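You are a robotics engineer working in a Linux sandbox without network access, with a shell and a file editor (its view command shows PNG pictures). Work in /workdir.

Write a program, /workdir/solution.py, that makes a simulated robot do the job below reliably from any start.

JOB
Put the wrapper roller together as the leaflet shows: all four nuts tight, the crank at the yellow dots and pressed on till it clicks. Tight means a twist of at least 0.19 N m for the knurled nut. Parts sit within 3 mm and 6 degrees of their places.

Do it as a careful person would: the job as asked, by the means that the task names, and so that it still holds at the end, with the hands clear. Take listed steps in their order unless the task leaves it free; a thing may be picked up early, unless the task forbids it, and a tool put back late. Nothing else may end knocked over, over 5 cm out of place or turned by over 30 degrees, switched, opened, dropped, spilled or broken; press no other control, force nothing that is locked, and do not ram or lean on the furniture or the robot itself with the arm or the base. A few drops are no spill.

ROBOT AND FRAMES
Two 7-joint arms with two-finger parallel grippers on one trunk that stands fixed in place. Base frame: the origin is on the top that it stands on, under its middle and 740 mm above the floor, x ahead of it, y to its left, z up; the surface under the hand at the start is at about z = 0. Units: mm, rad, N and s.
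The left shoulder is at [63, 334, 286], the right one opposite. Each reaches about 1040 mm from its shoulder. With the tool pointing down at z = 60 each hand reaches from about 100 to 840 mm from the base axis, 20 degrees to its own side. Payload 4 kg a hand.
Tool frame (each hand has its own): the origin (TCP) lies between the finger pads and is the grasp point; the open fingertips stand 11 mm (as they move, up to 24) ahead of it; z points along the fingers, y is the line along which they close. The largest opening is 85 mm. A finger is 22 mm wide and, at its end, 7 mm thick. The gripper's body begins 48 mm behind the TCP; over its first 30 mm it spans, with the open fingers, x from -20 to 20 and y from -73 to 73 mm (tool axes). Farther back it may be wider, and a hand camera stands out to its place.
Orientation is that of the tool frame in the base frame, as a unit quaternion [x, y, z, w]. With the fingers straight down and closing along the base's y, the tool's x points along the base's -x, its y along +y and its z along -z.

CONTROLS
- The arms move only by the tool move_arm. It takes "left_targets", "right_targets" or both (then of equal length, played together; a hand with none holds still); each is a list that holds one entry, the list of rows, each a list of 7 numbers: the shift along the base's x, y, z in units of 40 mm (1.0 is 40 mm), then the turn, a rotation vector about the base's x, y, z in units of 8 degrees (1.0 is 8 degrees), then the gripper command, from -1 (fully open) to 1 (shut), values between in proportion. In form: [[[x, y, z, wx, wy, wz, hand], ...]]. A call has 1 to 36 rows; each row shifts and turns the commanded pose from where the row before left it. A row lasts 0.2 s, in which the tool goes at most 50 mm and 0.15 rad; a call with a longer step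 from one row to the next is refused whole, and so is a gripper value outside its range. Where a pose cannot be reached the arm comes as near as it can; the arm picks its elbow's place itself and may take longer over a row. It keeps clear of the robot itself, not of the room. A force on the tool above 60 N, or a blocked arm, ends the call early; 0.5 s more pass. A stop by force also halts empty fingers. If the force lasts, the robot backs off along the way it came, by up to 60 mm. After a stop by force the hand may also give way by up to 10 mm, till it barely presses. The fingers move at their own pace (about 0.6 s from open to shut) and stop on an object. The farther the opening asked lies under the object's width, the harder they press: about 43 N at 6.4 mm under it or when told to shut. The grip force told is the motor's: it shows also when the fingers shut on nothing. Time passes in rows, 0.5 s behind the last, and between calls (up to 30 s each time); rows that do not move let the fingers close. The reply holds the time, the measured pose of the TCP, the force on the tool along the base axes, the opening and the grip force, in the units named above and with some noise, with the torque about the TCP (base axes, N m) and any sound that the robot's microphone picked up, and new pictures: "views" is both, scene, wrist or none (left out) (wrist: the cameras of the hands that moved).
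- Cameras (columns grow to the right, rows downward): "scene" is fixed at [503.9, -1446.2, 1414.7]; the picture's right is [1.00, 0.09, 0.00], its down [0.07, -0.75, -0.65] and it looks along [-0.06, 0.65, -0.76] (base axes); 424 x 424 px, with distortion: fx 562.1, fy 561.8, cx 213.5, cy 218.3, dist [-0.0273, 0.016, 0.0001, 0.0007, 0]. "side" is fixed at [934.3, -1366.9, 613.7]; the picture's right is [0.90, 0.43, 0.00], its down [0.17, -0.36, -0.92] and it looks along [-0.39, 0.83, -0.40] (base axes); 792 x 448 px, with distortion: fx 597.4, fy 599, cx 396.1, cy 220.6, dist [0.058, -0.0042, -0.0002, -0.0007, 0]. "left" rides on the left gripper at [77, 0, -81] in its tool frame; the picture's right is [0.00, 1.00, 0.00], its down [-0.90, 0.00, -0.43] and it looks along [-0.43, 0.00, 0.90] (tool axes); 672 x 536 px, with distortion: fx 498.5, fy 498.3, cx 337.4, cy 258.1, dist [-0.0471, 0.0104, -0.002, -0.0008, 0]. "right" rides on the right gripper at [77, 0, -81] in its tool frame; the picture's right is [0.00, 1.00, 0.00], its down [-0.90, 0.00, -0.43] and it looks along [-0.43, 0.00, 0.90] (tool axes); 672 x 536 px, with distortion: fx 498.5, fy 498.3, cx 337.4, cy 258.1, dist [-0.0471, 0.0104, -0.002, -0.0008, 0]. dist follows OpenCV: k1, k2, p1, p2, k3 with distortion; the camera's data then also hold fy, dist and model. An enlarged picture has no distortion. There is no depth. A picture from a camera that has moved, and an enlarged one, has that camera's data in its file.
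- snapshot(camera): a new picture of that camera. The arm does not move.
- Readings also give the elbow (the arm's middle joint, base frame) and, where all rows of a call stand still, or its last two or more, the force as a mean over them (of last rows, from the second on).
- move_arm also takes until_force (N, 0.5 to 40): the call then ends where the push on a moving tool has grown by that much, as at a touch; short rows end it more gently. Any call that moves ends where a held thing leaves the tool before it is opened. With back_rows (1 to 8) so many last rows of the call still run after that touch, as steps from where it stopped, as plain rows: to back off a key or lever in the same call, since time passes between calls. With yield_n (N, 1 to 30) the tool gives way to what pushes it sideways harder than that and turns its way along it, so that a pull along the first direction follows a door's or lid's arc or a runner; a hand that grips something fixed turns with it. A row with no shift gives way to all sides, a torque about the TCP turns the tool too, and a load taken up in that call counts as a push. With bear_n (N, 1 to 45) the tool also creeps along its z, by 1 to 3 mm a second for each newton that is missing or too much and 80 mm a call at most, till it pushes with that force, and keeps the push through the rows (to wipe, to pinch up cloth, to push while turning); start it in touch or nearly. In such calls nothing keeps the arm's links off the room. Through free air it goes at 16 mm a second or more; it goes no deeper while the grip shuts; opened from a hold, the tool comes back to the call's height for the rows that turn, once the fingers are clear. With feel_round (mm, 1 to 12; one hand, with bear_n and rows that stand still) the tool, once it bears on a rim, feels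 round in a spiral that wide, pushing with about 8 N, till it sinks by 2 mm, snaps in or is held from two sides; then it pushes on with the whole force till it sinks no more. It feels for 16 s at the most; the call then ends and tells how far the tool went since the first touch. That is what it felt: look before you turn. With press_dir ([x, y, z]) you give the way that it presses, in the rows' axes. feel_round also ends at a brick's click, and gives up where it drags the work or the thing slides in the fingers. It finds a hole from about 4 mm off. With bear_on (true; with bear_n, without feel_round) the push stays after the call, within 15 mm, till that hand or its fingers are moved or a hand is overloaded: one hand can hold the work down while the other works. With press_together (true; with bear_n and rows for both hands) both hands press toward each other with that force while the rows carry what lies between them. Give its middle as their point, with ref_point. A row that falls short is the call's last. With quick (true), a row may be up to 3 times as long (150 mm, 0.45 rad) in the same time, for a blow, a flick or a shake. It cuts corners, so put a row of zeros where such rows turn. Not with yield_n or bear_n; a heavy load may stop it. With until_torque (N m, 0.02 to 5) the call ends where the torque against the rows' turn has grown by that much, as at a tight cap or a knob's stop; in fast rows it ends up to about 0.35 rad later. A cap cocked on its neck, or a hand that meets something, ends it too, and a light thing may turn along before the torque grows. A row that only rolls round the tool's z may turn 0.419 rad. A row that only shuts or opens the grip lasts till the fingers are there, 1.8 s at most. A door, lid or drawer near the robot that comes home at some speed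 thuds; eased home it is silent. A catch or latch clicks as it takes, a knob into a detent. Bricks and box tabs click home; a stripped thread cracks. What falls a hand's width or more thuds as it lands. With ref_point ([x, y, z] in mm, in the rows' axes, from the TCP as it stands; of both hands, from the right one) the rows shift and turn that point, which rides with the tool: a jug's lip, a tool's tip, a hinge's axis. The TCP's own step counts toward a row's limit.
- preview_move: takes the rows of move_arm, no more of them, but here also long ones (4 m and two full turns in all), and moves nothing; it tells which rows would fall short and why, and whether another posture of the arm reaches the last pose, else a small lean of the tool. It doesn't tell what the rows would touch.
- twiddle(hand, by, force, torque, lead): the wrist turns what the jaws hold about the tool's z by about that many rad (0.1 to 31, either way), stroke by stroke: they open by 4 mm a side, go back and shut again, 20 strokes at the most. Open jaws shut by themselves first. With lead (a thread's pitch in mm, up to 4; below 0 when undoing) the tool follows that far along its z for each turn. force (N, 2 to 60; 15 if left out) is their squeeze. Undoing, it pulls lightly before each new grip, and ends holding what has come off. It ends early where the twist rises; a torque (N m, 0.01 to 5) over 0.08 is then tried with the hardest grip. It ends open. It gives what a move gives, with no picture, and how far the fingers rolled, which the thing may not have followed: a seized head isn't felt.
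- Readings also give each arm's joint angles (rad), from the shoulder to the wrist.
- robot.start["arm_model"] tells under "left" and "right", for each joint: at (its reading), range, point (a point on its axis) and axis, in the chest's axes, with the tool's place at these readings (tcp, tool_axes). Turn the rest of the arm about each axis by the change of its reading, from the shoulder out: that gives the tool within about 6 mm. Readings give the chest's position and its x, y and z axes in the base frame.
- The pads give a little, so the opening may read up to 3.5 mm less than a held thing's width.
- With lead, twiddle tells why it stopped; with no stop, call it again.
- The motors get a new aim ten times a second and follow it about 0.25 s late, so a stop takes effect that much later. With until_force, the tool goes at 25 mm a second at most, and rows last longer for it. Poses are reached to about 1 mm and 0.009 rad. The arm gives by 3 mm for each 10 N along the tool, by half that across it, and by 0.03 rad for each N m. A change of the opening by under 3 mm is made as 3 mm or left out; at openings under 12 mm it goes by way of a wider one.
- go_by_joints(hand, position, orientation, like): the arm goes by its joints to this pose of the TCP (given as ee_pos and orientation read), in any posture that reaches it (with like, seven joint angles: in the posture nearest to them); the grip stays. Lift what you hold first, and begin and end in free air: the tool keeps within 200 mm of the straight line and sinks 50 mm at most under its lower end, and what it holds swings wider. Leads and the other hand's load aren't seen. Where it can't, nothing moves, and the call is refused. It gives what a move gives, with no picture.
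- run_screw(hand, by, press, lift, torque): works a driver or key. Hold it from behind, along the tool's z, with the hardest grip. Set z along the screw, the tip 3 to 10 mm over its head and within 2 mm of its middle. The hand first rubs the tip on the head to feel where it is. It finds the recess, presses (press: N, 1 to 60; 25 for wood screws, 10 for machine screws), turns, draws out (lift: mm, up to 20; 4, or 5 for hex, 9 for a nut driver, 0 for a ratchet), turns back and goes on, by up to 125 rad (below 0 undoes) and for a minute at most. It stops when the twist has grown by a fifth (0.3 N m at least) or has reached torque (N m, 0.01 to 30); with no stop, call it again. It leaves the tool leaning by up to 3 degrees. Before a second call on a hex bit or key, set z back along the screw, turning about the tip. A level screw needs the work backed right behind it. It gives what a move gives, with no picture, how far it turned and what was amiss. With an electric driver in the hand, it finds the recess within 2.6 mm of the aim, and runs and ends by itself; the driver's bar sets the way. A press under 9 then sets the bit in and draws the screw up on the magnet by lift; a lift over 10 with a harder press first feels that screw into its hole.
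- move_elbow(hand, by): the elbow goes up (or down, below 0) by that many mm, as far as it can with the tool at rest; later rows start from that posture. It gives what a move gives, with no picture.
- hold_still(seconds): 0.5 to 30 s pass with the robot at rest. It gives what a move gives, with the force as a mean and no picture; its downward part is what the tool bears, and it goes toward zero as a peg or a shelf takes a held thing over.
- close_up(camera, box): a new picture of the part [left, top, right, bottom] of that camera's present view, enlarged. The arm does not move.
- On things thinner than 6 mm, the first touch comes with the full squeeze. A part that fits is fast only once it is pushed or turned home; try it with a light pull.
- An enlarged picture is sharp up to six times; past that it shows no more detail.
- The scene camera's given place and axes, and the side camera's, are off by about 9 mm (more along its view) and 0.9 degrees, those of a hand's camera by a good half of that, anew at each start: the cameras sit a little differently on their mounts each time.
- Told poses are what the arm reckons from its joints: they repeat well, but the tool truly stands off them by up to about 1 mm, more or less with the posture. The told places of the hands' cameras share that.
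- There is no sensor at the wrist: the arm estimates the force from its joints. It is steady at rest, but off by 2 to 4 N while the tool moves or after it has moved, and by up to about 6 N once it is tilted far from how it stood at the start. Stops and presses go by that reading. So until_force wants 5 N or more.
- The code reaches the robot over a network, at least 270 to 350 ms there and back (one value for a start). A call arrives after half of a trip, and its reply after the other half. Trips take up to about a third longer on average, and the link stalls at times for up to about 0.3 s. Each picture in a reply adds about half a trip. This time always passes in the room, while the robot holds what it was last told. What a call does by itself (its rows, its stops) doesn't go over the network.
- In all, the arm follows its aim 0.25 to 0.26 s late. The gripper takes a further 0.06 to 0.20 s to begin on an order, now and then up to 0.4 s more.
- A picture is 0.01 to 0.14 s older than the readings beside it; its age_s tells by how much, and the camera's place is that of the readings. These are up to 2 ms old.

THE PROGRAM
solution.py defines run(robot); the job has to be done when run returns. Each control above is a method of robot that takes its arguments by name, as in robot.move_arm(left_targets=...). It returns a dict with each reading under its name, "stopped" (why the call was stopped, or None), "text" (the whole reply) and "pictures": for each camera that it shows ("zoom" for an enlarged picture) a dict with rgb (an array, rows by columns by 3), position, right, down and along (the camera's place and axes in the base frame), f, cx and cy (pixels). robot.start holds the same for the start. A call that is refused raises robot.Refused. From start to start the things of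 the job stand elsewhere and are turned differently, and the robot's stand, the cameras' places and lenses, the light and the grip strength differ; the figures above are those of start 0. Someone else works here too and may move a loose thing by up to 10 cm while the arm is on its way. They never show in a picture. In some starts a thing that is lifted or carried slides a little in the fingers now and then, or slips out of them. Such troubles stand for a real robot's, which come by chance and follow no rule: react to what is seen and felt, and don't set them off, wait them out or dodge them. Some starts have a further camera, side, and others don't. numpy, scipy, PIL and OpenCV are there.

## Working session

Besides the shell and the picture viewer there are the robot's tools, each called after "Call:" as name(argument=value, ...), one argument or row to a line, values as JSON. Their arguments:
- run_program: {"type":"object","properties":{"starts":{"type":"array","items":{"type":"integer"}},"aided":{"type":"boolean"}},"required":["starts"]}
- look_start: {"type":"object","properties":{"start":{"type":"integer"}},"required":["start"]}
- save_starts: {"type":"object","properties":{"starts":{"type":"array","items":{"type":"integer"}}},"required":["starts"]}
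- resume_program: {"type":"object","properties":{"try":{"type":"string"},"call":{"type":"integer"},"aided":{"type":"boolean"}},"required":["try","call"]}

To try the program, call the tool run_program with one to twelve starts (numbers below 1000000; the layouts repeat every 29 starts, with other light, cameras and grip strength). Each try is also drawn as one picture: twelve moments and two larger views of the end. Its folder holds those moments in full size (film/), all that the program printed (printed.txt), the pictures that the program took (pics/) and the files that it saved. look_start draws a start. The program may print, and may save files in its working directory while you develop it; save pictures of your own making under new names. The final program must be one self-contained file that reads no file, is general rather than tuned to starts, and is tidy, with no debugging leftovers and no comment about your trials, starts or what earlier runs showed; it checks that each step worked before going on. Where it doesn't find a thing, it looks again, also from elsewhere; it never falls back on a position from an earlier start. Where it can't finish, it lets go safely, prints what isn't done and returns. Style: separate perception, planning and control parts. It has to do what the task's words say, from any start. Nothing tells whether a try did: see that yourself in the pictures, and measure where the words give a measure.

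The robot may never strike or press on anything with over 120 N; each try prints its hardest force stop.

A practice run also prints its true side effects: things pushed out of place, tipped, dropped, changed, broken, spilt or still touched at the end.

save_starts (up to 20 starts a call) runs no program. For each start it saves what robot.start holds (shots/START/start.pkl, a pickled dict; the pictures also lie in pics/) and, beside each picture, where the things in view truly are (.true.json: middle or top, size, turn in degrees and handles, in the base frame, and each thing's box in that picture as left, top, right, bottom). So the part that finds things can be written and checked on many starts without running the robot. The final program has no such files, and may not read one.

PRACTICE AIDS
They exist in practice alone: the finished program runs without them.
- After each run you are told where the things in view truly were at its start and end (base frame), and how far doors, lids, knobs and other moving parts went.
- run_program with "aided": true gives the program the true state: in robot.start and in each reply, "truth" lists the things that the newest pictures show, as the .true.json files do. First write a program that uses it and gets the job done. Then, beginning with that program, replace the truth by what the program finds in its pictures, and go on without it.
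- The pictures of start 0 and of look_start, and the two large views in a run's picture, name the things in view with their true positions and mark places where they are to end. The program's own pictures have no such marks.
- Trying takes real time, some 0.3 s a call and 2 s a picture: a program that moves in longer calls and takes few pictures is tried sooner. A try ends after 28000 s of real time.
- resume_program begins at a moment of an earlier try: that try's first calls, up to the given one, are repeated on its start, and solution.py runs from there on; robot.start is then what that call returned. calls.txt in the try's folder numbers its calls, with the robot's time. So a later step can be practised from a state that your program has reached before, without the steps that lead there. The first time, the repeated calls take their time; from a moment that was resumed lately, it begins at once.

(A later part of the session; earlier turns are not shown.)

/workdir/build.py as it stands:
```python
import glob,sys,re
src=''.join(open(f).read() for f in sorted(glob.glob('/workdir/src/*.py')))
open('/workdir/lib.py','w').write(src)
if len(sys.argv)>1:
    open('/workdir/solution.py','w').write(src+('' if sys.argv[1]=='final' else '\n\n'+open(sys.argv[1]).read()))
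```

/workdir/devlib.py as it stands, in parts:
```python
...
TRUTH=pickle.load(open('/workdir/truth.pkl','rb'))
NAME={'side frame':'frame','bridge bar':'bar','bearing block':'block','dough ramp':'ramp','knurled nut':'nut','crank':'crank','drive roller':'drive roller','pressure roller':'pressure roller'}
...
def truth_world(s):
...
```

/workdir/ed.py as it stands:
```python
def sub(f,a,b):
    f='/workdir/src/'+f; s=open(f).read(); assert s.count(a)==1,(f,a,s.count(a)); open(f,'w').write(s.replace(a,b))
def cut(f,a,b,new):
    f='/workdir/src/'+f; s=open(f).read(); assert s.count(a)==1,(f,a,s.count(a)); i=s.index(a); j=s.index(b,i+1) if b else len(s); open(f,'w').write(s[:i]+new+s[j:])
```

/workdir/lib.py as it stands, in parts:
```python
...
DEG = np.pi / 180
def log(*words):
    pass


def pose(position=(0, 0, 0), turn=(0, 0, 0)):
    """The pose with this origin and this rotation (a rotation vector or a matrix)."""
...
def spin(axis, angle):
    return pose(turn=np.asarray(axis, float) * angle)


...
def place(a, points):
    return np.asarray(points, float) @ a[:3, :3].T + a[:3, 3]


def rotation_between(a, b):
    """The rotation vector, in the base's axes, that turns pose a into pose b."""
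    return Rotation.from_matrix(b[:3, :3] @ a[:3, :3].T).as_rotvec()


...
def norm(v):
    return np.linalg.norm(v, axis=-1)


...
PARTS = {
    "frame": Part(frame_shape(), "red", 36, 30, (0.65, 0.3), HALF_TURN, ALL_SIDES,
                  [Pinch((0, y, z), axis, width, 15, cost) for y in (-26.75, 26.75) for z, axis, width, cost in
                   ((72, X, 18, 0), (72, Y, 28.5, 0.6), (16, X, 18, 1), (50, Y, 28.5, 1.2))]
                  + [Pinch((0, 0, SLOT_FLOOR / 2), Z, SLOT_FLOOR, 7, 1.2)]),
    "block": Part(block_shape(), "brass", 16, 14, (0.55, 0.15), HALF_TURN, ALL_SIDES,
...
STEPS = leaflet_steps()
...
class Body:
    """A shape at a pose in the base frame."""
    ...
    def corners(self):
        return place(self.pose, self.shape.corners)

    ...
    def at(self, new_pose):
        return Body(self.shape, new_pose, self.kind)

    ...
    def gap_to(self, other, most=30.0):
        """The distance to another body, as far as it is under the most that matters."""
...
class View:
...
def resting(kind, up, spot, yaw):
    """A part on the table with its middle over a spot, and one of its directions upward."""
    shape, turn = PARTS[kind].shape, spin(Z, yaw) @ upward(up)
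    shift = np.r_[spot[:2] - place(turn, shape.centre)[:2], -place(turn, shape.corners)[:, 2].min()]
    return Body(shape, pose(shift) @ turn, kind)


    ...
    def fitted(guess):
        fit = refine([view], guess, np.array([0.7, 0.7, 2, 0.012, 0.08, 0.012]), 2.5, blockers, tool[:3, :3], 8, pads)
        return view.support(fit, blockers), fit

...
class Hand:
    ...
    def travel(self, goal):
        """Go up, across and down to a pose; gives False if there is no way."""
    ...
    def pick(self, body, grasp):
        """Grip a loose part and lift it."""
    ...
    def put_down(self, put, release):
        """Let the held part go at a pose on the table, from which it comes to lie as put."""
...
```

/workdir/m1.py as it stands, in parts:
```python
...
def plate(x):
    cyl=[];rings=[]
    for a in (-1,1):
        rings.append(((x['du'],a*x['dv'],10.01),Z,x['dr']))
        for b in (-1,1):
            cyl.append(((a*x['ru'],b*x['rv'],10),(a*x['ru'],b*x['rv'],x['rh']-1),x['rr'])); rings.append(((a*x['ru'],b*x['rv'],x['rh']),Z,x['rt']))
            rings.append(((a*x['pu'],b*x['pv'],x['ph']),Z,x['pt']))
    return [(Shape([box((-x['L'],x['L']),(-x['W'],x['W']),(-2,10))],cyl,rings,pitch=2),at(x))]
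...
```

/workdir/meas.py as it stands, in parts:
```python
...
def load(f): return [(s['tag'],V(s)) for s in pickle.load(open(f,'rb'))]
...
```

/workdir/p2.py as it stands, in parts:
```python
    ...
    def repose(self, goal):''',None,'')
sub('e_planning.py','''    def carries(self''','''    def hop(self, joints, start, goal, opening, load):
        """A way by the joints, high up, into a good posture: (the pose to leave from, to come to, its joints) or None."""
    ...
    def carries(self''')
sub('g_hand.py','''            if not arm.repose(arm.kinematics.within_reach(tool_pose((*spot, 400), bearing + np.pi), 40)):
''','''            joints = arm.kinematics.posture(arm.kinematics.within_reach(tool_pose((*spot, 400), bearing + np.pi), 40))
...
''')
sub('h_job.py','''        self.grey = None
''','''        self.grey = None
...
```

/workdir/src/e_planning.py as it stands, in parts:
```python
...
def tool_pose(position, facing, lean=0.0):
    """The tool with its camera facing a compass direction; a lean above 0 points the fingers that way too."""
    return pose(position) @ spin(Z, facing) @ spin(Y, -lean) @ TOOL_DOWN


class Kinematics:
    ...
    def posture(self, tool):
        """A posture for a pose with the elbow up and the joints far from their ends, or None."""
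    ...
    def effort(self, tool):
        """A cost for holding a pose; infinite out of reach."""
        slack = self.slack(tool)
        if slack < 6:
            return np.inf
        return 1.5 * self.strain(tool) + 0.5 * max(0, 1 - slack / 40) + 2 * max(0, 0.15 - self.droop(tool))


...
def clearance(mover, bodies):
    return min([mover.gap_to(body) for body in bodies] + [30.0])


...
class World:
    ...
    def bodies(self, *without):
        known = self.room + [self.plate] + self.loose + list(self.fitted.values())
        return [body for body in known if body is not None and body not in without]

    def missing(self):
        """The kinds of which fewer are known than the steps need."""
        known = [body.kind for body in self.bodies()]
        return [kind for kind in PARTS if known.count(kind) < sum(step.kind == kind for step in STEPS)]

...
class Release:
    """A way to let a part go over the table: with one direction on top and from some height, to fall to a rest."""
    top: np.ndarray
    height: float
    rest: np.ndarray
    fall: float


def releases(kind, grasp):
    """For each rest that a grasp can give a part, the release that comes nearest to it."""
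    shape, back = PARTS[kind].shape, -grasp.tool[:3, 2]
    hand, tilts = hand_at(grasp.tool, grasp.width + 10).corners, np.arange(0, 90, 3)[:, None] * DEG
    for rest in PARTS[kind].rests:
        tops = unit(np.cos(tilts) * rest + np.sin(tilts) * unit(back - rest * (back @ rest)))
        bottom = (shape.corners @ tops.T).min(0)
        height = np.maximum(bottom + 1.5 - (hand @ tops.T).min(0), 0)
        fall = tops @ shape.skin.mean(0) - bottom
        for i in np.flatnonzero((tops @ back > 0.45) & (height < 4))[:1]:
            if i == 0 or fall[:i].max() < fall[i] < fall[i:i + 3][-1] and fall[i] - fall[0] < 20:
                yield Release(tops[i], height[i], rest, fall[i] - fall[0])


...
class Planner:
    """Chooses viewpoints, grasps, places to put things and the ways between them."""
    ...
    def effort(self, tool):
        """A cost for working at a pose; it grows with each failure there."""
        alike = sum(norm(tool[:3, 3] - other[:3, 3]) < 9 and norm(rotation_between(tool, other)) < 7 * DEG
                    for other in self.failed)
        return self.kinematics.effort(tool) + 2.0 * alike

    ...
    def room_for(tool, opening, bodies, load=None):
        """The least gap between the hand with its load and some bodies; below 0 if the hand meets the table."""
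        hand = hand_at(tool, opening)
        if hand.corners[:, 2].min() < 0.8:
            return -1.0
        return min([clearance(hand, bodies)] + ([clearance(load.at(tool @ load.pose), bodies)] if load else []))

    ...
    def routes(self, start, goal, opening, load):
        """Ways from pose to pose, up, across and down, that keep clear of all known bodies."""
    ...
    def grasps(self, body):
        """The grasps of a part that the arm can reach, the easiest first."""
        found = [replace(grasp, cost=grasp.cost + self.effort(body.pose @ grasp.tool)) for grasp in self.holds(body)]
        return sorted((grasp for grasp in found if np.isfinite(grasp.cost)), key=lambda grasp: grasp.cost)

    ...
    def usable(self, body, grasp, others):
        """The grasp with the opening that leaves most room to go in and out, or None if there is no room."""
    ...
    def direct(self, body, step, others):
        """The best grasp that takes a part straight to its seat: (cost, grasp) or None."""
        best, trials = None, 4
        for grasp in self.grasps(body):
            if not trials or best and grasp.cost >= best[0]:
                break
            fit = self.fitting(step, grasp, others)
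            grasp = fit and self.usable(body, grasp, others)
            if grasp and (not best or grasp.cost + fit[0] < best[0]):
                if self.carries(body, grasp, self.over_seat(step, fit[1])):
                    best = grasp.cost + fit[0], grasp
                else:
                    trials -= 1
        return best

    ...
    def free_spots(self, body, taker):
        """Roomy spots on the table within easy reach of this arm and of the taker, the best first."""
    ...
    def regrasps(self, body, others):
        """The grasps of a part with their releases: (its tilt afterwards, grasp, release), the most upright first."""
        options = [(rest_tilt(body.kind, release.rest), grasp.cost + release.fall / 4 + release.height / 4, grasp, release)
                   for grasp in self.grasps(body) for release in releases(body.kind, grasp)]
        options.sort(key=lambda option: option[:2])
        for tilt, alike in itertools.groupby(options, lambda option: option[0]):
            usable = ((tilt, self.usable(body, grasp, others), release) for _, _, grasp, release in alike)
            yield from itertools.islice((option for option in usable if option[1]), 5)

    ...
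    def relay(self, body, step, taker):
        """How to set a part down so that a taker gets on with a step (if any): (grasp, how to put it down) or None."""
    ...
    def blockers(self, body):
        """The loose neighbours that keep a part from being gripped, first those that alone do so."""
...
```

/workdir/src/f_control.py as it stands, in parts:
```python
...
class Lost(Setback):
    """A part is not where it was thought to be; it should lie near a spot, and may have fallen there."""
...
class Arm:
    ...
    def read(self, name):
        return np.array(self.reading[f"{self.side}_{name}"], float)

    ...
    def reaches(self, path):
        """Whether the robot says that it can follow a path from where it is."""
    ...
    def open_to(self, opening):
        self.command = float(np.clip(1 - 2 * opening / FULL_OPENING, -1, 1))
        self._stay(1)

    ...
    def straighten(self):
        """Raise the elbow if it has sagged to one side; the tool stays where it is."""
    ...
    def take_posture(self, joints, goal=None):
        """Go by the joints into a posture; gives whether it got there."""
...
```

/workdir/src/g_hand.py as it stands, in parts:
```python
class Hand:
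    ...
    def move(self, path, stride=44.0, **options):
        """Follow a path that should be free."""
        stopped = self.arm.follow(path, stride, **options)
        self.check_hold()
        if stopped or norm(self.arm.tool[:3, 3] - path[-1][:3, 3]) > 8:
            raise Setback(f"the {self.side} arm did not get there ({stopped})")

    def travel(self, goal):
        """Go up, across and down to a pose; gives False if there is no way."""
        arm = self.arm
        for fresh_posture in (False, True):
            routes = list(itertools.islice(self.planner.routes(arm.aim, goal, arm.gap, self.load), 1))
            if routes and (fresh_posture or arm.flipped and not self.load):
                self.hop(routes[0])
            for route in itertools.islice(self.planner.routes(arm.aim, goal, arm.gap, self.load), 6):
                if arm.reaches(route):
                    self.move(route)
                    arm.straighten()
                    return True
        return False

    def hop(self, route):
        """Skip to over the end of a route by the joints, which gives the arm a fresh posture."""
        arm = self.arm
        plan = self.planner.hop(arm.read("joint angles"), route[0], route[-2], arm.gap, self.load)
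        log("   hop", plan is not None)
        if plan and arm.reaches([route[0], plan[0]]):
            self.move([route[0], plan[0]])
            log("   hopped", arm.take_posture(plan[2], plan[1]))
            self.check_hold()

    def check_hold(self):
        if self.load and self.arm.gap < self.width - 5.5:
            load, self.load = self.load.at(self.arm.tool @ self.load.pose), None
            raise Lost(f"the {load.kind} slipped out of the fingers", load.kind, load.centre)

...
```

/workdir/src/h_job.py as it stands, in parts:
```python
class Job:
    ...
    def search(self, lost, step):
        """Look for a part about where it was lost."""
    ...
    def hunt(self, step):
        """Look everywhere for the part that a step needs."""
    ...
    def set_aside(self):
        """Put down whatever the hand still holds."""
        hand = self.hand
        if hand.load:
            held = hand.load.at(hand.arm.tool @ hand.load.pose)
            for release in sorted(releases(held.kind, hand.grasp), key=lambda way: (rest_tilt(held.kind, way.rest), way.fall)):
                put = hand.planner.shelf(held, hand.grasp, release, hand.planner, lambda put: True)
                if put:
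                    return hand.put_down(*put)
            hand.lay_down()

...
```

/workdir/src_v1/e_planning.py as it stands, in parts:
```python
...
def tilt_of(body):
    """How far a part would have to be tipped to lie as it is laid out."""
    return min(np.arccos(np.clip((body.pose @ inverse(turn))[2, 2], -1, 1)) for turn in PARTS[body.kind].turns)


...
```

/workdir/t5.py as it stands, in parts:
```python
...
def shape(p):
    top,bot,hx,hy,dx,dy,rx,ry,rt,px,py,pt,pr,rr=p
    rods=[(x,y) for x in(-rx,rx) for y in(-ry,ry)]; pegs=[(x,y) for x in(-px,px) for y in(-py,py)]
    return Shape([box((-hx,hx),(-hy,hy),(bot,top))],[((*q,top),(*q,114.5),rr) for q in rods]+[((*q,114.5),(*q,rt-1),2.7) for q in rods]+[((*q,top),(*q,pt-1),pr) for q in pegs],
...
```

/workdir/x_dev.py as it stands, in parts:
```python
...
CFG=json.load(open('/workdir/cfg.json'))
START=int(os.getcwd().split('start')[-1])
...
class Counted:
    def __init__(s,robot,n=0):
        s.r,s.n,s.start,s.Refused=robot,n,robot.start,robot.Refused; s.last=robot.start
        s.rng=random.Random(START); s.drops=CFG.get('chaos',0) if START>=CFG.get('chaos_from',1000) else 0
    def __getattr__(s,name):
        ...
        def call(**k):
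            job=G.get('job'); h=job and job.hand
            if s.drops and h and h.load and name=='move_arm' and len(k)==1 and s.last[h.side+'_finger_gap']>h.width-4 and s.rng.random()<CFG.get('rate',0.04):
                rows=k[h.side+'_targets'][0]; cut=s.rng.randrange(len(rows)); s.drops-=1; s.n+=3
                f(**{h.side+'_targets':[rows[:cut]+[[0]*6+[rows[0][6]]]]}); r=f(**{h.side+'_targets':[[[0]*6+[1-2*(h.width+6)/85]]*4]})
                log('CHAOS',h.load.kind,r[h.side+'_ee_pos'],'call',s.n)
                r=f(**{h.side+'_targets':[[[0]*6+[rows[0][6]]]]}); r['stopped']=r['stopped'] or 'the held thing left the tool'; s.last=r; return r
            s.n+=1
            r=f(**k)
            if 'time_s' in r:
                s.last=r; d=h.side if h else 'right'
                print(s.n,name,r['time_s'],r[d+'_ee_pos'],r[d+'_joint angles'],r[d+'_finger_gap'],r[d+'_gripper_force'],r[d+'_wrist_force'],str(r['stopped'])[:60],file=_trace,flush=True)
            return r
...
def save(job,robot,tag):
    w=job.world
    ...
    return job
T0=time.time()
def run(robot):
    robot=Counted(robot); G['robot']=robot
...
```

```bash
cd /workdir; cat > p3.py <<'E'
from ed import *
cut('g_hand.py','''        for fresh_posture in (False, True):''','''    def hop(''','''        for fresh_posture in (arm.flipped and not self.load, True):
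            if fresh_posture:
                self.hop(goal)
            for route in itertools.islice(self.planner.routes(arm.aim, goal, arm.gap, self.load), 6):
                if arm.reaches(route):
                    self.move(route)
                    arm.straighten()
                    return True
        return False

''')
cut('g_hand.py','    def hop(','    def check_hold(','''    def hop(self, goal):
        """Skip to over a pose by the joints, which gives the arm a fresh posture."""
        arm = self.arm
        route = next(self.planner.routes(arm.aim, goal, arm.gap, self.load), None)
        plan = route and self.planner.hop(arm.read("joint angles"), route[0], route[-2], arm.gap, self.load)
        log("   hop", route is not None, plan is not None)
        if plan and arm.reaches([route[0], plan[0]]):
            self.move([route[0], plan[0]])
            arm.take_posture(plan[2], plan[1])
            self.check_hold()

''')
E
python3 p3.py; python3 build.py; cat > t9.py <<'E'
from devlib import *
import sys,time
rng=np.random.default_rng(int(sys.argv[1])); kinds=sys.argv[2].split(',')
for kind in kinds:
  for up in PARTS[kind].rests[:6]:
    if kind=='nut' and abs(up[1])>0.1: continue
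    s=int(rng.choice([0,1,2,3,4,5,6,7,9,10,11,13,20,21])); K,W=truth_world(s); P=Planner(K,W)
    i=[j for j,t in enumerate(STEPS) if t.kind==kind][-1]; step=STEPS[i]
    for t in STEPS[:i+1]:
        c=[b for b in W.loose if b.kind==t.kind]
        if c: b0=c[0]; W.loose.remove(b0)
        if t is not step: W.fitted[t.name]=Body(PARTS[t.kind].shape,W.plate.pose@t.seat,t.kind)
    while True:
        b=resting(kind,up,place(W.plate.pose,(rng.uniform(-300,300),rng.uniform(-170,200),0)),rng.uniform(0,6.3))
        if clearance(b,W.bodies())>1 and norm((b.centre-K.shoulder)[:2])>200: break
    W.loose.append(b); out=[]; t0=time.time()
    for rep in range(5):
        p=P.direct(b,step,W.bodies(b))
        if p: out.append('direct %.0f'%(np.arccos(-(b.pose@p[1].tool)[2,2])/DEG)); break
        r=P.relay(b,step,P)
        if not r:
            B=P.blockers(b); r=B and P.relay(B[0],None,P)
            if r: out.append('blocker '+B[0].kind); W.loose.remove(B[0]); W.loose.append(r[1][0]); continue
            out.append('FAIL '+str([(o.kind,round(o.gap_to(b,60))) for o in W.bodies(b) if o.gap_to(b,60)<60])); break
        g,(put,there)=r
        out.append('relay[w%.0f lean %.0f->%.0f tip %.0f h%.1f up %s]'%(g.width,np.arccos(-(b.pose@g.tool)[2,2])/DEG,np.arccos(-(there@g.tool)[2,2])/DEG,norm(rotation_between(there,put.pose))/DEG,b.at(there).corners[:,2].min(),put.pose[2,:3].round(1)))
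        W.loose.remove(b); b=put; W.loose.append(b)
    print(kind,up.round(1),s,f'{time.time()-t0:.0f}s',' '.join(out),flush=True)
E
export OMP_NUM_THREADS=1 OPENBLAS_NUM_THREADS=1; (timeout 500 python3 t9.py 1 frame,block,bar > o0 2>&1 &  timeout 500 python3 t9.py 1 nut,ramp,crank > o1 2>&1; wait); cat o0 o1
```

```text
frame [0. 0. 1.] 6 0s direct 0
frame [1. 0. 0.] 7 1s relay[w28 lean 20->61 tip 9 h0.0 up [0. 0. 1.]] direct 0
frame [0. 1. 0.] 5 1s direct 58
frame [-0. -1. -0.] 9 1s relay[w18 lean 32->58 tip 0 h0.0 up [0. 0. 1.]] direct 0
frame [-1. -0. -0.] 4 0s direct 58
frame [-0. -0. -1.] 13 1s relay[w18 lean 32->58 tip 0 h0.0 up [ 0. -1.  0.]] direct 58
block [0. 0. 1.] 4 0s direct 0
block [1. 0. 0.] 20 1s relay[w33 lean 0->63 tip 27 h0.0 up [0. 0. 1.]] direct 0
block [0. 1. 0.] 4 0s direct 58
block [-0. -1. -0.] 0 0s direct 58
block [-1. -0. -0.] 11 19s blocker ramp relay[w33 lean 0->54 tip 36 h1.4 up [0. 0. 1.]] direct 0
block [-0. -0. -1.] 5 1s relay[w26 lean 32->58 tip 0 h0.0 up [ 0. -1.  0.]] relay[w26 lean 32->58 tip 0 h0.0 up [0. 0. 1.]] direct 0
bar [0. 0. 1.] 4 0s direct 0
bar [1. 0. 0.] 1 1s relay[w12 lean 0->39 tip 51 h3.0 up [ 0.  0. -1.]] direct 0
bar [-0. -0. -1.] 3 9s FAIL [('plate', 3), ('frame', 12), ('block', 24), ('drive roller', 35), ('block', 57)]
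bar [-1. -0. -0.] 6 1s relay[w12 lean 0->39 tip 51 h3.0 up [ 0.  0. -1.]] direct 0
nut [0. 0. 1.] 6 1s direct 0
nut [-0. -0. -1.] 7 2s relay[w25 lean 10->62 tip 18 h0.0 up [ 0.5 -0.9  0. ]] direct 58
nut [1. 0. 0.] 6 33s FAIL [('plate', 3), ('frame', 11), ('block', 13), ('drive roller', 20), ('block', 44), ('pressure roller', 52)]
ramp [0. 0. 1.] 13 1s direct 0
ramp [0. 1. 0.] 1 1s relay[w58 lean 0->60 tip 30 h3.8 up [0. 0. 1.]] direct 0
ramp [-0. -1. -0.] 21 0s relay[w46 lean 10->63 tip 27 h0.1 up [0. 0. 1.]] direct 0
ramp [-0.   0.5 -0.9] 5 1s relay[w40 lean 43->58 tip 0 h0.0 up [-1.  0.  0.]] relay[w40 lean 32->58 tip 0 h0.0 up [0. 0. 1.]] direct 0
ramp [1. 0. 0.] 0 1s relay[w40 lean 32->58 tip 0 h2.6 up [0. 0. 1.]] direct 0
ramp [-1. -0. -0.] 6 1s relay[w40 lean 32->58 tip 0 h0.0 up [0. 0. 1.]] direct 0
crank [0. 1. 0.] 1 0s direct 0
crank [-0. -1. -0.] 0 0s direct 0
```

```bash
cd /workdir; cat > p4.py <<'E'
from ed import *
sub('e_planning.py','''        """The best grasp that takes a part straight to its seat: (cost, grasp) or None."""
        best, trials = None, 4
        for grasp in self.grasps(body):
''','''        """The best grasp that takes an upright part straight to its seat: (cost, grasp) or None."""
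        best, trials = None, 4
        for grasp in self.grasps(body) if tilt_of(body) < 30 * DEG else []:
''')
sub('e_planning.py','''    rest: np.ndarray
    fall: float
''','''    rest: np.ndarray
    cost: float
''')
sub('e_planning.py','''                yield Release(tops[i], height[i], rest, fall[i] - fall[0])''',
'''                lean = np.arccos(min(tops[i] @ back, 1))
                yield Release(tops[i], height[i], rest, (fall[i] - fall[0]) / 1.5 + height[i] / 4 + 2 * lean ** 2)''')
sub('e_planning.py','grasp.cost + release.fall / 4 + release.height / 4, grasp','grasp.cost + release.cost, grasp')
sub('h_job.py','way.fall))','way.cost))')
E
python3 p4.py; python3 build.py x_dev.py; cat > e_drop.py <<'E'
rng=np.random.default_rng(START); w=job.world; h=job.right; P=h.planner
kinds=CFG['drop_kinds']; k0=START%len(kinds)
for n in range(CFG['drops']):
    kind=kinds[(k0+n)%len(kinds)]; step=next(s for s in STEPS if s.kind==kind)
    try:
        c=[(g.cost,i,b,g) for i,b in enumerate(w.loose) if b.kind==kind for g in itertools.islice(filter(None,(P.usable(b,g,w.bodies(b)) for g in P.grasps(b))),1)]
        if not c: log('BENCH no',kind); continue
        _,_,b,g=min(c); log('BENCH',n,kind,'call',robot.n); h.pick(b,g)
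        held=h.load.at(h.arm.tool@h.load.pose); spot=next(P.free_spots(held,P))
        for _ in range(50):
            tool=tool_pose(spot+Z*rng.uniform(110,190),rng.uniform(0,6.3),rng.uniform(-0.6,0.6))@spin(X,rng.uniform(-0.6,0.6))
            if P.effort(tool)<0.3 and P.room_for(tool,85,w.bodies(),h.load)>25 and h.travel(tool): break
        spot=place(h.arm.tool@h.load.pose,h.load.shape.centre); h.load=None; h.arm.open_to(85); clue=Lost('dropped',kind,spot)
    except Lost as lost: log('LOST',lost); clue=lost
    except Setback as e: log('SETBACK',e); clue=None
    for _ in range(10):
        try:
            job.set_aside()
            if clue:
                lost,clue=clue,None; job.search(lost,step)
                log('  TRUTH',[(t['centre']) for t in robot.truth if NAME.get(t['name'])==kind])
                if kind in w.missing(): log('BENCH NOT FOUND'); job.hunt(step)
            bad=[b for b in w.loose if b.kind==kind and (tilt_of(b)>0.1 or b.corners[:,2].min()>3)]
            if not bad: log('BENCH DONE' if kind not in w.missing() else 'BENCH FAIL missing',kind); break
            plan=P.relay(bad[0],step,P)
            if not plan: save(job,robot,'b%d'%robot.n); log('BENCH FAIL no plan',kind); break
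            log('  RELAY w',plan[0].width,'to',plan[1][0].pose[2,:3],'tip',norm(rotation_between(plan[1][1],plan[1][0].pose))/DEG)
            h.pick(bad[0],plan[0]); h.put_down(*plan[1])
            b=w.loose.pop(); clue=Lost('check',kind,b.centre)
        except Lost as lost: log('LOST',lost); clue=lost
        except Setback as e: log('SETBACK',e)
    else: log('BENCH FAIL loop',kind)
E
python3 - <<'E'
s=open('/workdir/x_dev.py').read()
s=s.replace("            r=f(**k)\n","            r=f(**k)\n            if r.get('truth') and r.get('pictures'): s.truth=r['truth']\n")
s=s.replace("        s.rng=random","        s.truth=[]; s.rng=random")
s=s.replace("T0=time.time()","T0=time.time()\nNAME={'side frame':'frame','bridge bar':'bar','bearing block':'block','dough ramp':'ramp','knurled nut':'nut','crank':'crank','drive roller':'drive roller','pressure roller':'pressure roller'}")
open('/workdir/x_dev.py','w').write(s)
E
python3 build.py x_dev.py; export OMP_NUM_THREADS=1 OPENBLAS_NUM_THREADS=1; (timeout 570 python3 t4.py 0 2 4 6 8 10 12 14 16 18 20 22 24 26 28 > o0 2>&1 &  timeout 570 python3 t4.py 1 3 5 7 9 11 13 15 17 19 21 23 25 27 > o1 2>&1; wait); cat o0 o1 | cut -c1-250
```

```text
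0 21s RELAYRR block/20 R:nut:1.7/32/14
2 11s R:bar:1.6/32/20 RELAYRR ramp/32
4 15s 
6 15s RELAYRR block/32 RELAYRR block/20
8 33s RELAYRR block/20 FAIL upper dotted block
10 10s R:bar:1.6/32/20
12 20s RELAYRR block/0
14 12s R:block:1.7/32/20
16 9s R:block:2.1/32/20
18 8s R:block:1.6/32/20 RELAYRR block/32
20 28s R:block:1.7/32/14
22 11s RELAYRR block/20
24 12s R:bar:1.7/20/9
26 10s R:block:1.7/32/14 R:bar:1.6/32/20
28 25s L:block:0.3/0/14 RELAYLR block/20 R:bar:2.7/32/9 R:ramp:1.9/20/20
1 30s RELAYRR block/32
3 11s RELAYRR block/20
5 16s RELAYRR block/45 RELAYRR bar/32 R:nut:1.6/32/20
7 12s R:bar:1.8/32/20
9 16s RELAYRR block/45 RELAYRR block/45 RELAYRR ramp/32
11 11s RELAYRR block/58 R:nut:1.5/32/20
13 9s 
15 9s RELAYRR block/32 R:nut:1.6/32/20
17 18s 
19 10s RELAYRR block/10
21 37s RELAYRR ramp/0
23 14s RELAYRR block/32
25 14s RELAYRR bar/45 L:ramp:0.1/0/20
27 20s RELAYRR block/10 R:bar:2.2/32/20 RELAYRR nut/45
```

```bash
cd /workdir; echo '{"steps":0,"extra":"e_drop.py","drops":6,"drop_kinds":["frame","nut","ramp","block","bar","nut","ramp","crank","frame","ramp","pressure roller"]}' > cfg.json
```

```text
(no output)
```

Call:
run_program(
  starts=[33,35,39,42,46,49],
  aided=true,
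)

```text
start 33: the program ran to its end; ended at 316 s after 179 calls; force stops 0; side effects: wr frame1 on the floor; picture: runs/031_start33/film.png
truly, at the start (base frame, mm): side frame middle [245.0, -152.0, 44.0], turned -53.0 degrees; bridge bar middle [305.0, 52.0, 6.0], turned -168.0 degrees; bearing block middle [200.0, -278.0, 17.0], turned 80.0 degrees; bearing block middle [167.0, -84.0, 17.0], turned -2.0 degrees; dough ramp middle [281.0, -17.0, 29.0], turned -44.0 degrees; side frame middle [495.0, -389.0, 44.0], turned -45.0 degrees; bridge bar middle [486.0, -305.0, 6.0], turned -51.0 degrees; bearing block middle [327.0, -410.0, 17.0], turned 67.0 degrees; bearing block middle [577.0, -315.0, 17.0], turned -132.0 degrees; dough ramp middle [704.0, -400.0, 29.0], turned -134.0 degrees; drive roller middle [448.0, -143.0, 29.0], turned 51.0 degrees; pressure roller middle [484.0, -83.0, 29.0], turned 51.0 degrees; knurled nut middle [114.0, -172.0, 7.0], turned 79.0 degrees; knurled nut middle [240.0, -89.0, 7.0], turned -118.0 degrees; knurled nut middle [476.0, -473.0, 7.0], turned 27.0 degrees; knurled nut middle [485.0, -546.0, 7.0], turned -100.0 degrees
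truly, at the end (base frame, mm): side frame middle [245.0, -152.0, 44.0], turned -53.0 degrees; bridge bar middle [305.0, 52.0, 6.0], turned -168.0 degrees; bearing block middle [200.0, -278.0, 17.0], turned 80.0 degrees; bearing block middle [167.0, -84.0, 17.0], turned -2.0 degrees; dough ramp middle [281.0, -17.0, 29.0], turned -44.0 degrees; side frame middle [-766.0, -1093.0, -731.0], turned -3.0 degrees; bridge bar middle [486.0, -305.0, 6.0], turned -51.0 degrees; bearing block middle [327.0, -410.0, 17.0], turned 67.0 degrees; bearing block middle [577.0, -315.0, 17.0], turned -132.0 degrees; dough ramp middle [704.0, -400.0, 29.0], turned -134.0 degrees; drive roller middle [448.0, -143.0, 29.0], turned 51.0 degrees; pressure roller middle [484.0, -83.0, 29.0], turned 51.0 degrees; knurled nut middle [114.0, -172.0, 7.0], turned 79.0 degrees; knurled nut middle [240.0, -89.0, 7.0], turned -118.0 degrees; knurled nut middle [476.0, -473.0, 7.0], turned 27.0 degrees; knurled nut middle [485.0, -546.0, 7.0], turned -100.0 degrees

start 35: the program ran to its end; ended at 123 s after 66 calls; force stops 0; side effects: wr ramp1 is still touched; picture: runs/031_start35/film.png
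truly, at the start (base frame, mm): side frame middle [220.0, -189.0, 44.0], turned -38.0 degrees; bridge bar middle [174.0, -114.0, 6.0], turned -47.0 degrees; bearing block middle [68.0, -211.0, 17.0], turned -110.0 degrees; bearing block middle [93.0, -16.0, 17.0], turned 153.0 degrees; dough ramp middle [322.0, 4.0, 29.0], turned 179.0 degrees; side frame middle [445.0, -403.0, 44.0], turned -77.0 degrees; bridge bar middle [538.0, -476.0, 6.0], turned -106.0 degrees; bearing block middle [189.0, -280.0, 17.0], turned 65.0 degrees; bearing block middle [686.0, -417.0, 17.0], turned 136.0 degrees; dough ramp middle [580.0, -296.0, 29.0], turned -129.0 degrees; drive roller middle [458.0, -151.0, 29.0], turned 45.0 degrees; pressure roller middle [500.0, -94.0, 29.0], turned 45.0 degrees; knurled nut middle [129.0, -190.0, 7.0], turned -147.0 degrees; knurled nut middle [172.0, 0.0, 7.0], turned -103.0 degrees; knurled nut middle [430.0, -644.0, 7.0], turned 35.0 degrees; knurled nut middle [643.0, -450.0, 7.0], turned 23.0 degrees
truly, at the end (base frame, mm): side frame middle [220.0, -189.0, 44.0], turned -38.0 degrees; bridge bar middle [174.0, -114.0, 6.0], turned -47.0 degrees; bearing block middle [68.0, -211.0, 17.0], turned -110.0 degrees; bearing block middle [93.0, -16.0, 17.0], turned 153.0 degrees; dough ramp middle [322.0, 4.0, 29.0], turned 179.0 degrees; side frame middle [445.0, -403.0, 44.0], turned -77.0 degrees; bridge bar middle [538.0, -476.0, 6.0], turned -106.0 degrees; bearing block middle [189.0, -280.0, 17.0], turned 65.0 degrees; bearing block middle [686.0, -417.0, 17.0], turned 136.0 degrees; dough ramp middle [582.0, -297.0, 57.0], turned -129.0 degrees; drive roller middle [458.0, -151.0, 29.0], turned 45.0 degrees; pressure roller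 middle [500.0, -94.0, 29.0], turned 45.0 degrees; knurled nut middle [129.0, -190.0, 7.0], turned -147.0 degrees; knurled nut middle [172.0, 0.0, 7.0], turned -103.0 degrees; knurled nut middle [430.0, -644.0, 7.0], turned 35.0 degrees; knurled nut middle [643.0, -450.0, 7.0], turned 23.0 degrees
FAILED StopIteration()

start 39: the program ran to its end; ended at 620 s after 292 calls; force stops 0; side effects: wr ramp1 is still touched; picture: runs/031_start39/film.png
truly, at the start (base frame, mm): side frame middle [229.0, -301.0, 44.0], turned -40.0 degrees; bridge bar middle [54.0, -429.0, 6.0], turned -35.0 degrees; bearing block middle [320.0, -210.0, 17.0], turned 151.0 degrees; bearing block middle [220.0, -142.0, 17.0], turned -30.0 degrees; dough ramp middle [196.0, -488.0, 29.0], turned 100.0 degrees; side frame middle [390.0, -537.0, 44.0], turned -46.0 degrees; bridge bar middle [525.0, -577.0, 6.0], turned 35.0 degrees; bearing block middle [611.0, -420.0, 17.0], turned 77.0 degrees; bearing block middle [355.0, -729.0, 17.0], turned -9.0 degrees; dough ramp middle [527.0, -485.0, 29.0], turned -37.0 degrees; drive roller middle [449.0, -298.0, 29.0], turned 44.0 degrees; pressure roller middle [492.0, -242.0, 29.0], turned 44.0 degrees; knurled nut middle [170.0, -247.0, 7.0], turned 67.0 degrees; knurled nut middle [231.0, -214.0, 7.0], turned 115.0 degrees; knurled nut middle [505.0, -623.0, 7.0], turned -29.0 degrees; knurled nut middle [600.0, -612.0, 7.0], turned -148.0 degrees
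truly, at the end (base frame, mm): side frame middle [229.0, -301.0, 44.0], turned -40.0 degrees; bridge bar middle [54.0, -429.0, 6.0], turned -35.0 degrees; bearing block middle [320.0, -210.0, 17.0], turned 151.0 degrees; bearing block middle [220.0, -142.0, 17.0], turned -30.0 degrees; dough ramp middle [196.0, -488.0, 29.0], turned 100.0 degrees; side frame middle [311.0, -553.0, 44.0], turned 30.0 degrees; bridge bar middle [525.0, -577.0, 6.0], turned 35.0 degrees; bearing block middle [611.0, -420.0, 17.0], turned 77.0 degrees; bearing block middle [355.0, -728.0, 17.0], turned -11.0 degrees; dough ramp middle [410.0, -653.0, 94.0], turned 107.0 degrees; drive roller middle [449.0, -298.0, 29.0], turned 44.0 degrees; pressure roller middle [492.0, -242.0, 29.0], turned 44.0 degrees; knurled nut middle [170.0, -247.0, 7.0], turned 67.0 degrees; knurled nut middle [231.0, -214.0, 7.0], turned 115.0 degrees; knurled nut middle [505.0, -623.0, 7.0], turned -29.0 degrees; knurled nut middle [600.0, -612.0, 7.0], turned -148.0 degrees
FAILED StopIteration()

start 42: the program ran to its end; ended at 739 s after 386 calls; force stops 0; side effects: wr idle is still touched; picture: runs/031_start42/film.png
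truly, at the start (base frame, mm): side frame middle [267.0, -126.0, 44.0], turned -25.0 degrees; bridge bar middle [211.0, -110.0, 6.0], turned -47.0 degrees; bearing block middle [213.0, -289.0, 17.0], turned 86.0 degrees; bearing block middle [310.0, -43.0, 17.0], turned 1.0 degrees; dough ramp middle [249.0, 63.0, 29.0], turned -173.0 degrees; side frame middle [395.0, -426.0, 44.0], turned -56.0 degrees; bridge bar middle [720.0, -435.0, 6.0], turned 13.0 degrees; bearing block middle [649.0, -390.0, 17.0], turned 51.0 degrees; bearing block middle [754.0, -272.0, 17.0], turned 62.0 degrees; dough ramp middle [611.0, -267.0, 29.0], turned -149.0 degrees; drive roller middle [451.0, -147.0, 29.0], turned 40.0 degrees; pressure roller middle [498.0, -94.0, 29.0], turned 40.0 degrees; knurled nut middle [159.0, -220.0, 7.0], turned 141.0 degrees; knurled nut middle [75.0, -114.0, 7.0], turned 85.0 degrees; knurled nut middle [514.0, -527.0, 7.0], turned 100.0 degrees; knurled nut middle [578.0, -494.0, 7.0], turned 69.0 degrees
truly, at the end (base frame, mm): side frame middle [267.0, -126.0, 44.0], turned -25.0 degrees; bridge bar middle [211.0, -110.0, 6.0], turned -47.0 degrees; bearing block middle [213.0, -289.0, 17.0], turned 86.0 degrees; bearing block middle [310.0, -43.0, 17.0], turned 1.0 degrees; dough ramp middle [77.0, 102.0, 16.0], turned -14.0 degrees; side frame middle [395.0, -426.0, 44.0], turned -56.0 degrees; bridge bar middle [720.0, -435.0, 6.0], turned 13.0 degrees; bearing block middle [649.0, -390.0, 17.0], turned 51.0 degrees; bearing block middle [754.0, -272.0, 17.0], turned 62.0 degrees; dough ramp middle [611.0, -267.0, 29.0], turned -149.0 degrees; drive roller middle [451.0, -147.0, 29.0], turned 40.0 degrees; pressure roller middle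 [497.0, -94.0, 60.0], turned -137.0 degrees; knurled nut middle [159.0, -220.0, 7.0], turned 141.0 degrees; knurled nut middle [75.0, -114.0, 7.0], turned 85.0 degrees; knurled nut middle [514.0, -527.0, 7.0], turned 100.0 degrees; knurled nut middle [578.0, -494.0, 7.0], turned 69.0 degrees
FAILED StopIteration()

start 46: the program ran to its end; ended at 1061 s after 2035 calls; force stops 0; side effects: none; picture: runs/031_start46/film.png
truly, at the start (base frame, mm): side frame middle [154.0, -259.0, 44.0], turned -84.0 degrees; bridge bar middle [270.0, -348.0, 6.0], turned -136.0 degrees; bearing block middle [296.0, -29.0, 17.0], turned -35.0 degrees; bearing block middle [98.0, -6.0, 17.0], turned 74.0 degrees; dough ramp middle [221.0, 49.0, 29.0], turned 29.0 degrees; side frame middle [419.0, -323.0, 44.0], turned -49.0 degrees; bridge bar middle [237.0, -461.0, 6.0], turned -34.0 degrees; bearing block middle [569.0, -446.0, 17.0], turned 59.0 degrees; bearing block middle [363.0, -407.0, 17.0], turned 60.0 degrees; dough ramp middle [541.0, -290.0, 29.0], turned -26.0 degrees; drive roller middle [427.0, -123.0, 29.0], turned 40.0 degrees; pressure roller middle [474.0, -70.0, 29.0], turned 40.0 degrees; knurled nut middle [73.0, -80.0, 7.0], turned -86.0 degrees; knurled nut middle [152.0, -105.0, 7.0], turned -113.0 degrees; knurled nut middle [429.0, -426.0, 7.0], turned -115.0 degrees; knurled nut middle [484.0, -392.0, 7.0], turned -43.0 degrees
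truly, at the end (base frame, mm): side frame middle [154.0, -259.0, 44.0], turned -84.0 degrees; bridge bar middle [270.0, -348.0, 6.0], turned -136.0 degrees; bearing block middle [465.0, -510.0, 17.0], turned -150.0 degrees; bearing block middle [98.0, -6.0, 17.0], turned 74.0 degrees; dough ramp middle [201.0, 51.0, 29.0], turned -156.0 degrees; side frame middle [419.0, -323.0, 44.0], turned -49.0 degrees; bridge bar middle [237.0, -461.0, 6.0], turned -34.0 degrees; bearing block middle [569.0, -446.0, 17.0], turned 59.0 degrees; bearing block middle [363.0, -407.0, 17.0], turned 60.0 degrees; dough ramp middle [541.0, -290.0, 29.0], turned -26.0 degrees; drive roller middle [427.0, -123.0, 29.0], turned 40.0 degrees; pressure roller middle [474.0, -70.0, 29.0], turned 40.0 degrees; knurled nut middle [73.0, -80.0, 7.0], turned -86.0 degrees; knurled nut middle [152.0, -105.0, 7.0], turned -113.0 degrees; knurled nut middle [429.0, -426.0, 7.0], turned -115.0 degrees; knurled nut middle [484.0, -392.0, 7.0], turned -43.0 degrees

start 49: the program ran to its end; ended at 755 s after 364 calls; force stops 0; side effects: wr idle is still touched; picture: runs/031_start49/film.png
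truly, at the start (base frame, mm): side frame middle [194.0, -300.0, 44.0], turned -79.0 degrees; bridge bar middle [286.0, -393.0, 6.0], turned 51.0 degrees; bearing block middle [80.0, 72.0, 17.0], turned -179.0 degrees; bearing block middle [116.0, -68.0, 17.0], turned -36.0 degrees; dough ramp middle [320.0, 12.0, 29.0], turned -136.0 degrees; side frame middle [459.0, -365.0, 44.0], turned -82.0 degrees; bridge bar middle [541.0, -484.0, 6.0], turned 138.0 degrees; bearing block middle [439.0, -514.0, 17.0], turned 159.0 degrees; bearing block middle [687.0, -395.0, 17.0], turned 61.0 degrees; dough ramp middle [558.0, -320.0, 29.0], turned -24.0 degrees; drive roller middle [435.0, -146.0, 29.0], turned 46.0 degrees; pressure roller middle [476.0, -88.0, 29.0], turned 46.0 degrees; knurled nut middle [258.0, -146.0, 7.0], turned -107.0 degrees; knurled nut middle [198.0, -105.0, 7.0], turned -28.0 degrees; knurled nut middle [499.0, -562.0, 7.0], turned -148.0 degrees; knurled nut middle [646.0, -469.0, 7.0], turned -7.0 degrees
truly, at the end (base frame, mm): side frame middle [194.0, -300.0, 44.0], turned -79.0 degrees; bridge bar middle [286.0, -393.0, 6.0], turned 51.0 degrees; bearing block middle [80.0, 72.0, 17.0], turned -179.0 degrees; bearing block middle [116.0, -68.0, 17.0], turned -36.0 degrees; dough ramp middle [240.0, 28.0, 29.0], turned -15.0 degrees; side frame middle [457.0, -407.0, 44.0], turned -150.0 degrees; bridge bar middle [542.0, -483.0, 6.0], turned 139.0 degrees; bearing block middle [437.0, -519.0, 17.0], turned 161.0 degrees; bearing block middle [687.0, -395.0, 17.0], turned 61.0 degrees; dough ramp middle [560.0, -262.0, 29.0], turned -125.0 degrees; drive roller middle [434.0, -146.0, 29.0], turned 46.0 degrees; pressure roller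 middle [474.0, -89.0, 57.0], turned 143.0 degrees; knurled nut middle [258.0, -146.0, 7.0], turned -107.0 degrees; knurled nut middle [198.0, -105.0, 7.0], turned -28.0 degrees; knurled nut middle [504.0, -540.0, 7.0], turned 5.0 degrees; knurled nut middle [646.0, -469.0, 7.0], turned -7.0 degrees
FAILED StopIteration()
```

```bash
cd /workdir; ls; wc -l src/*; ls runs | tail -15; cat cfg.json
```

```text
__pycache__
build.py
cfg.json
det0.pkl
det1.pkl
dev.py
devlib.py
e0.py
e1.py
e_drop.py
ed.py
fix.pkl
lg.sh
lib.py
m1.py
m2.py
m3.py
m4.py
meas.py
mont.py
ms.py
o0
o1
p1.py
p2.py
p3.py
p4.py
pics
q1.py
runs
shots
solution.py
src
src_v1
src_v2
start0
t1.py
t2.py
t3.py
t4.py
t5.py
t6.py
t7.py
t8.py
t9.py
tr.py
truth.pkl
v
x_dev.py
x_survey.py
x_t.py
   184 src/a_geometry.py
   238 src/b_models.py
   298 src/c_perception.py
   309 src/d_finding.py
   471 src/e_planning.py
   140 src/f_control.py
   377 src/g_hand.py
   202 src/h_job.py
  2219 total
030_start1003
030_start1004
030_start11
030_start2
030_start28
030_start4
030_start5
030_start8
030_start9
031_start33
031_start35
031_start39
031_start42
031_start46
031_start49
{"steps":0,"extra":"e_drop.py","drops":6,"drop_kinds":["frame","nut","ramp","block","bar","nut","ramp","crank","frame","ramp","pressure roller"]}
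```

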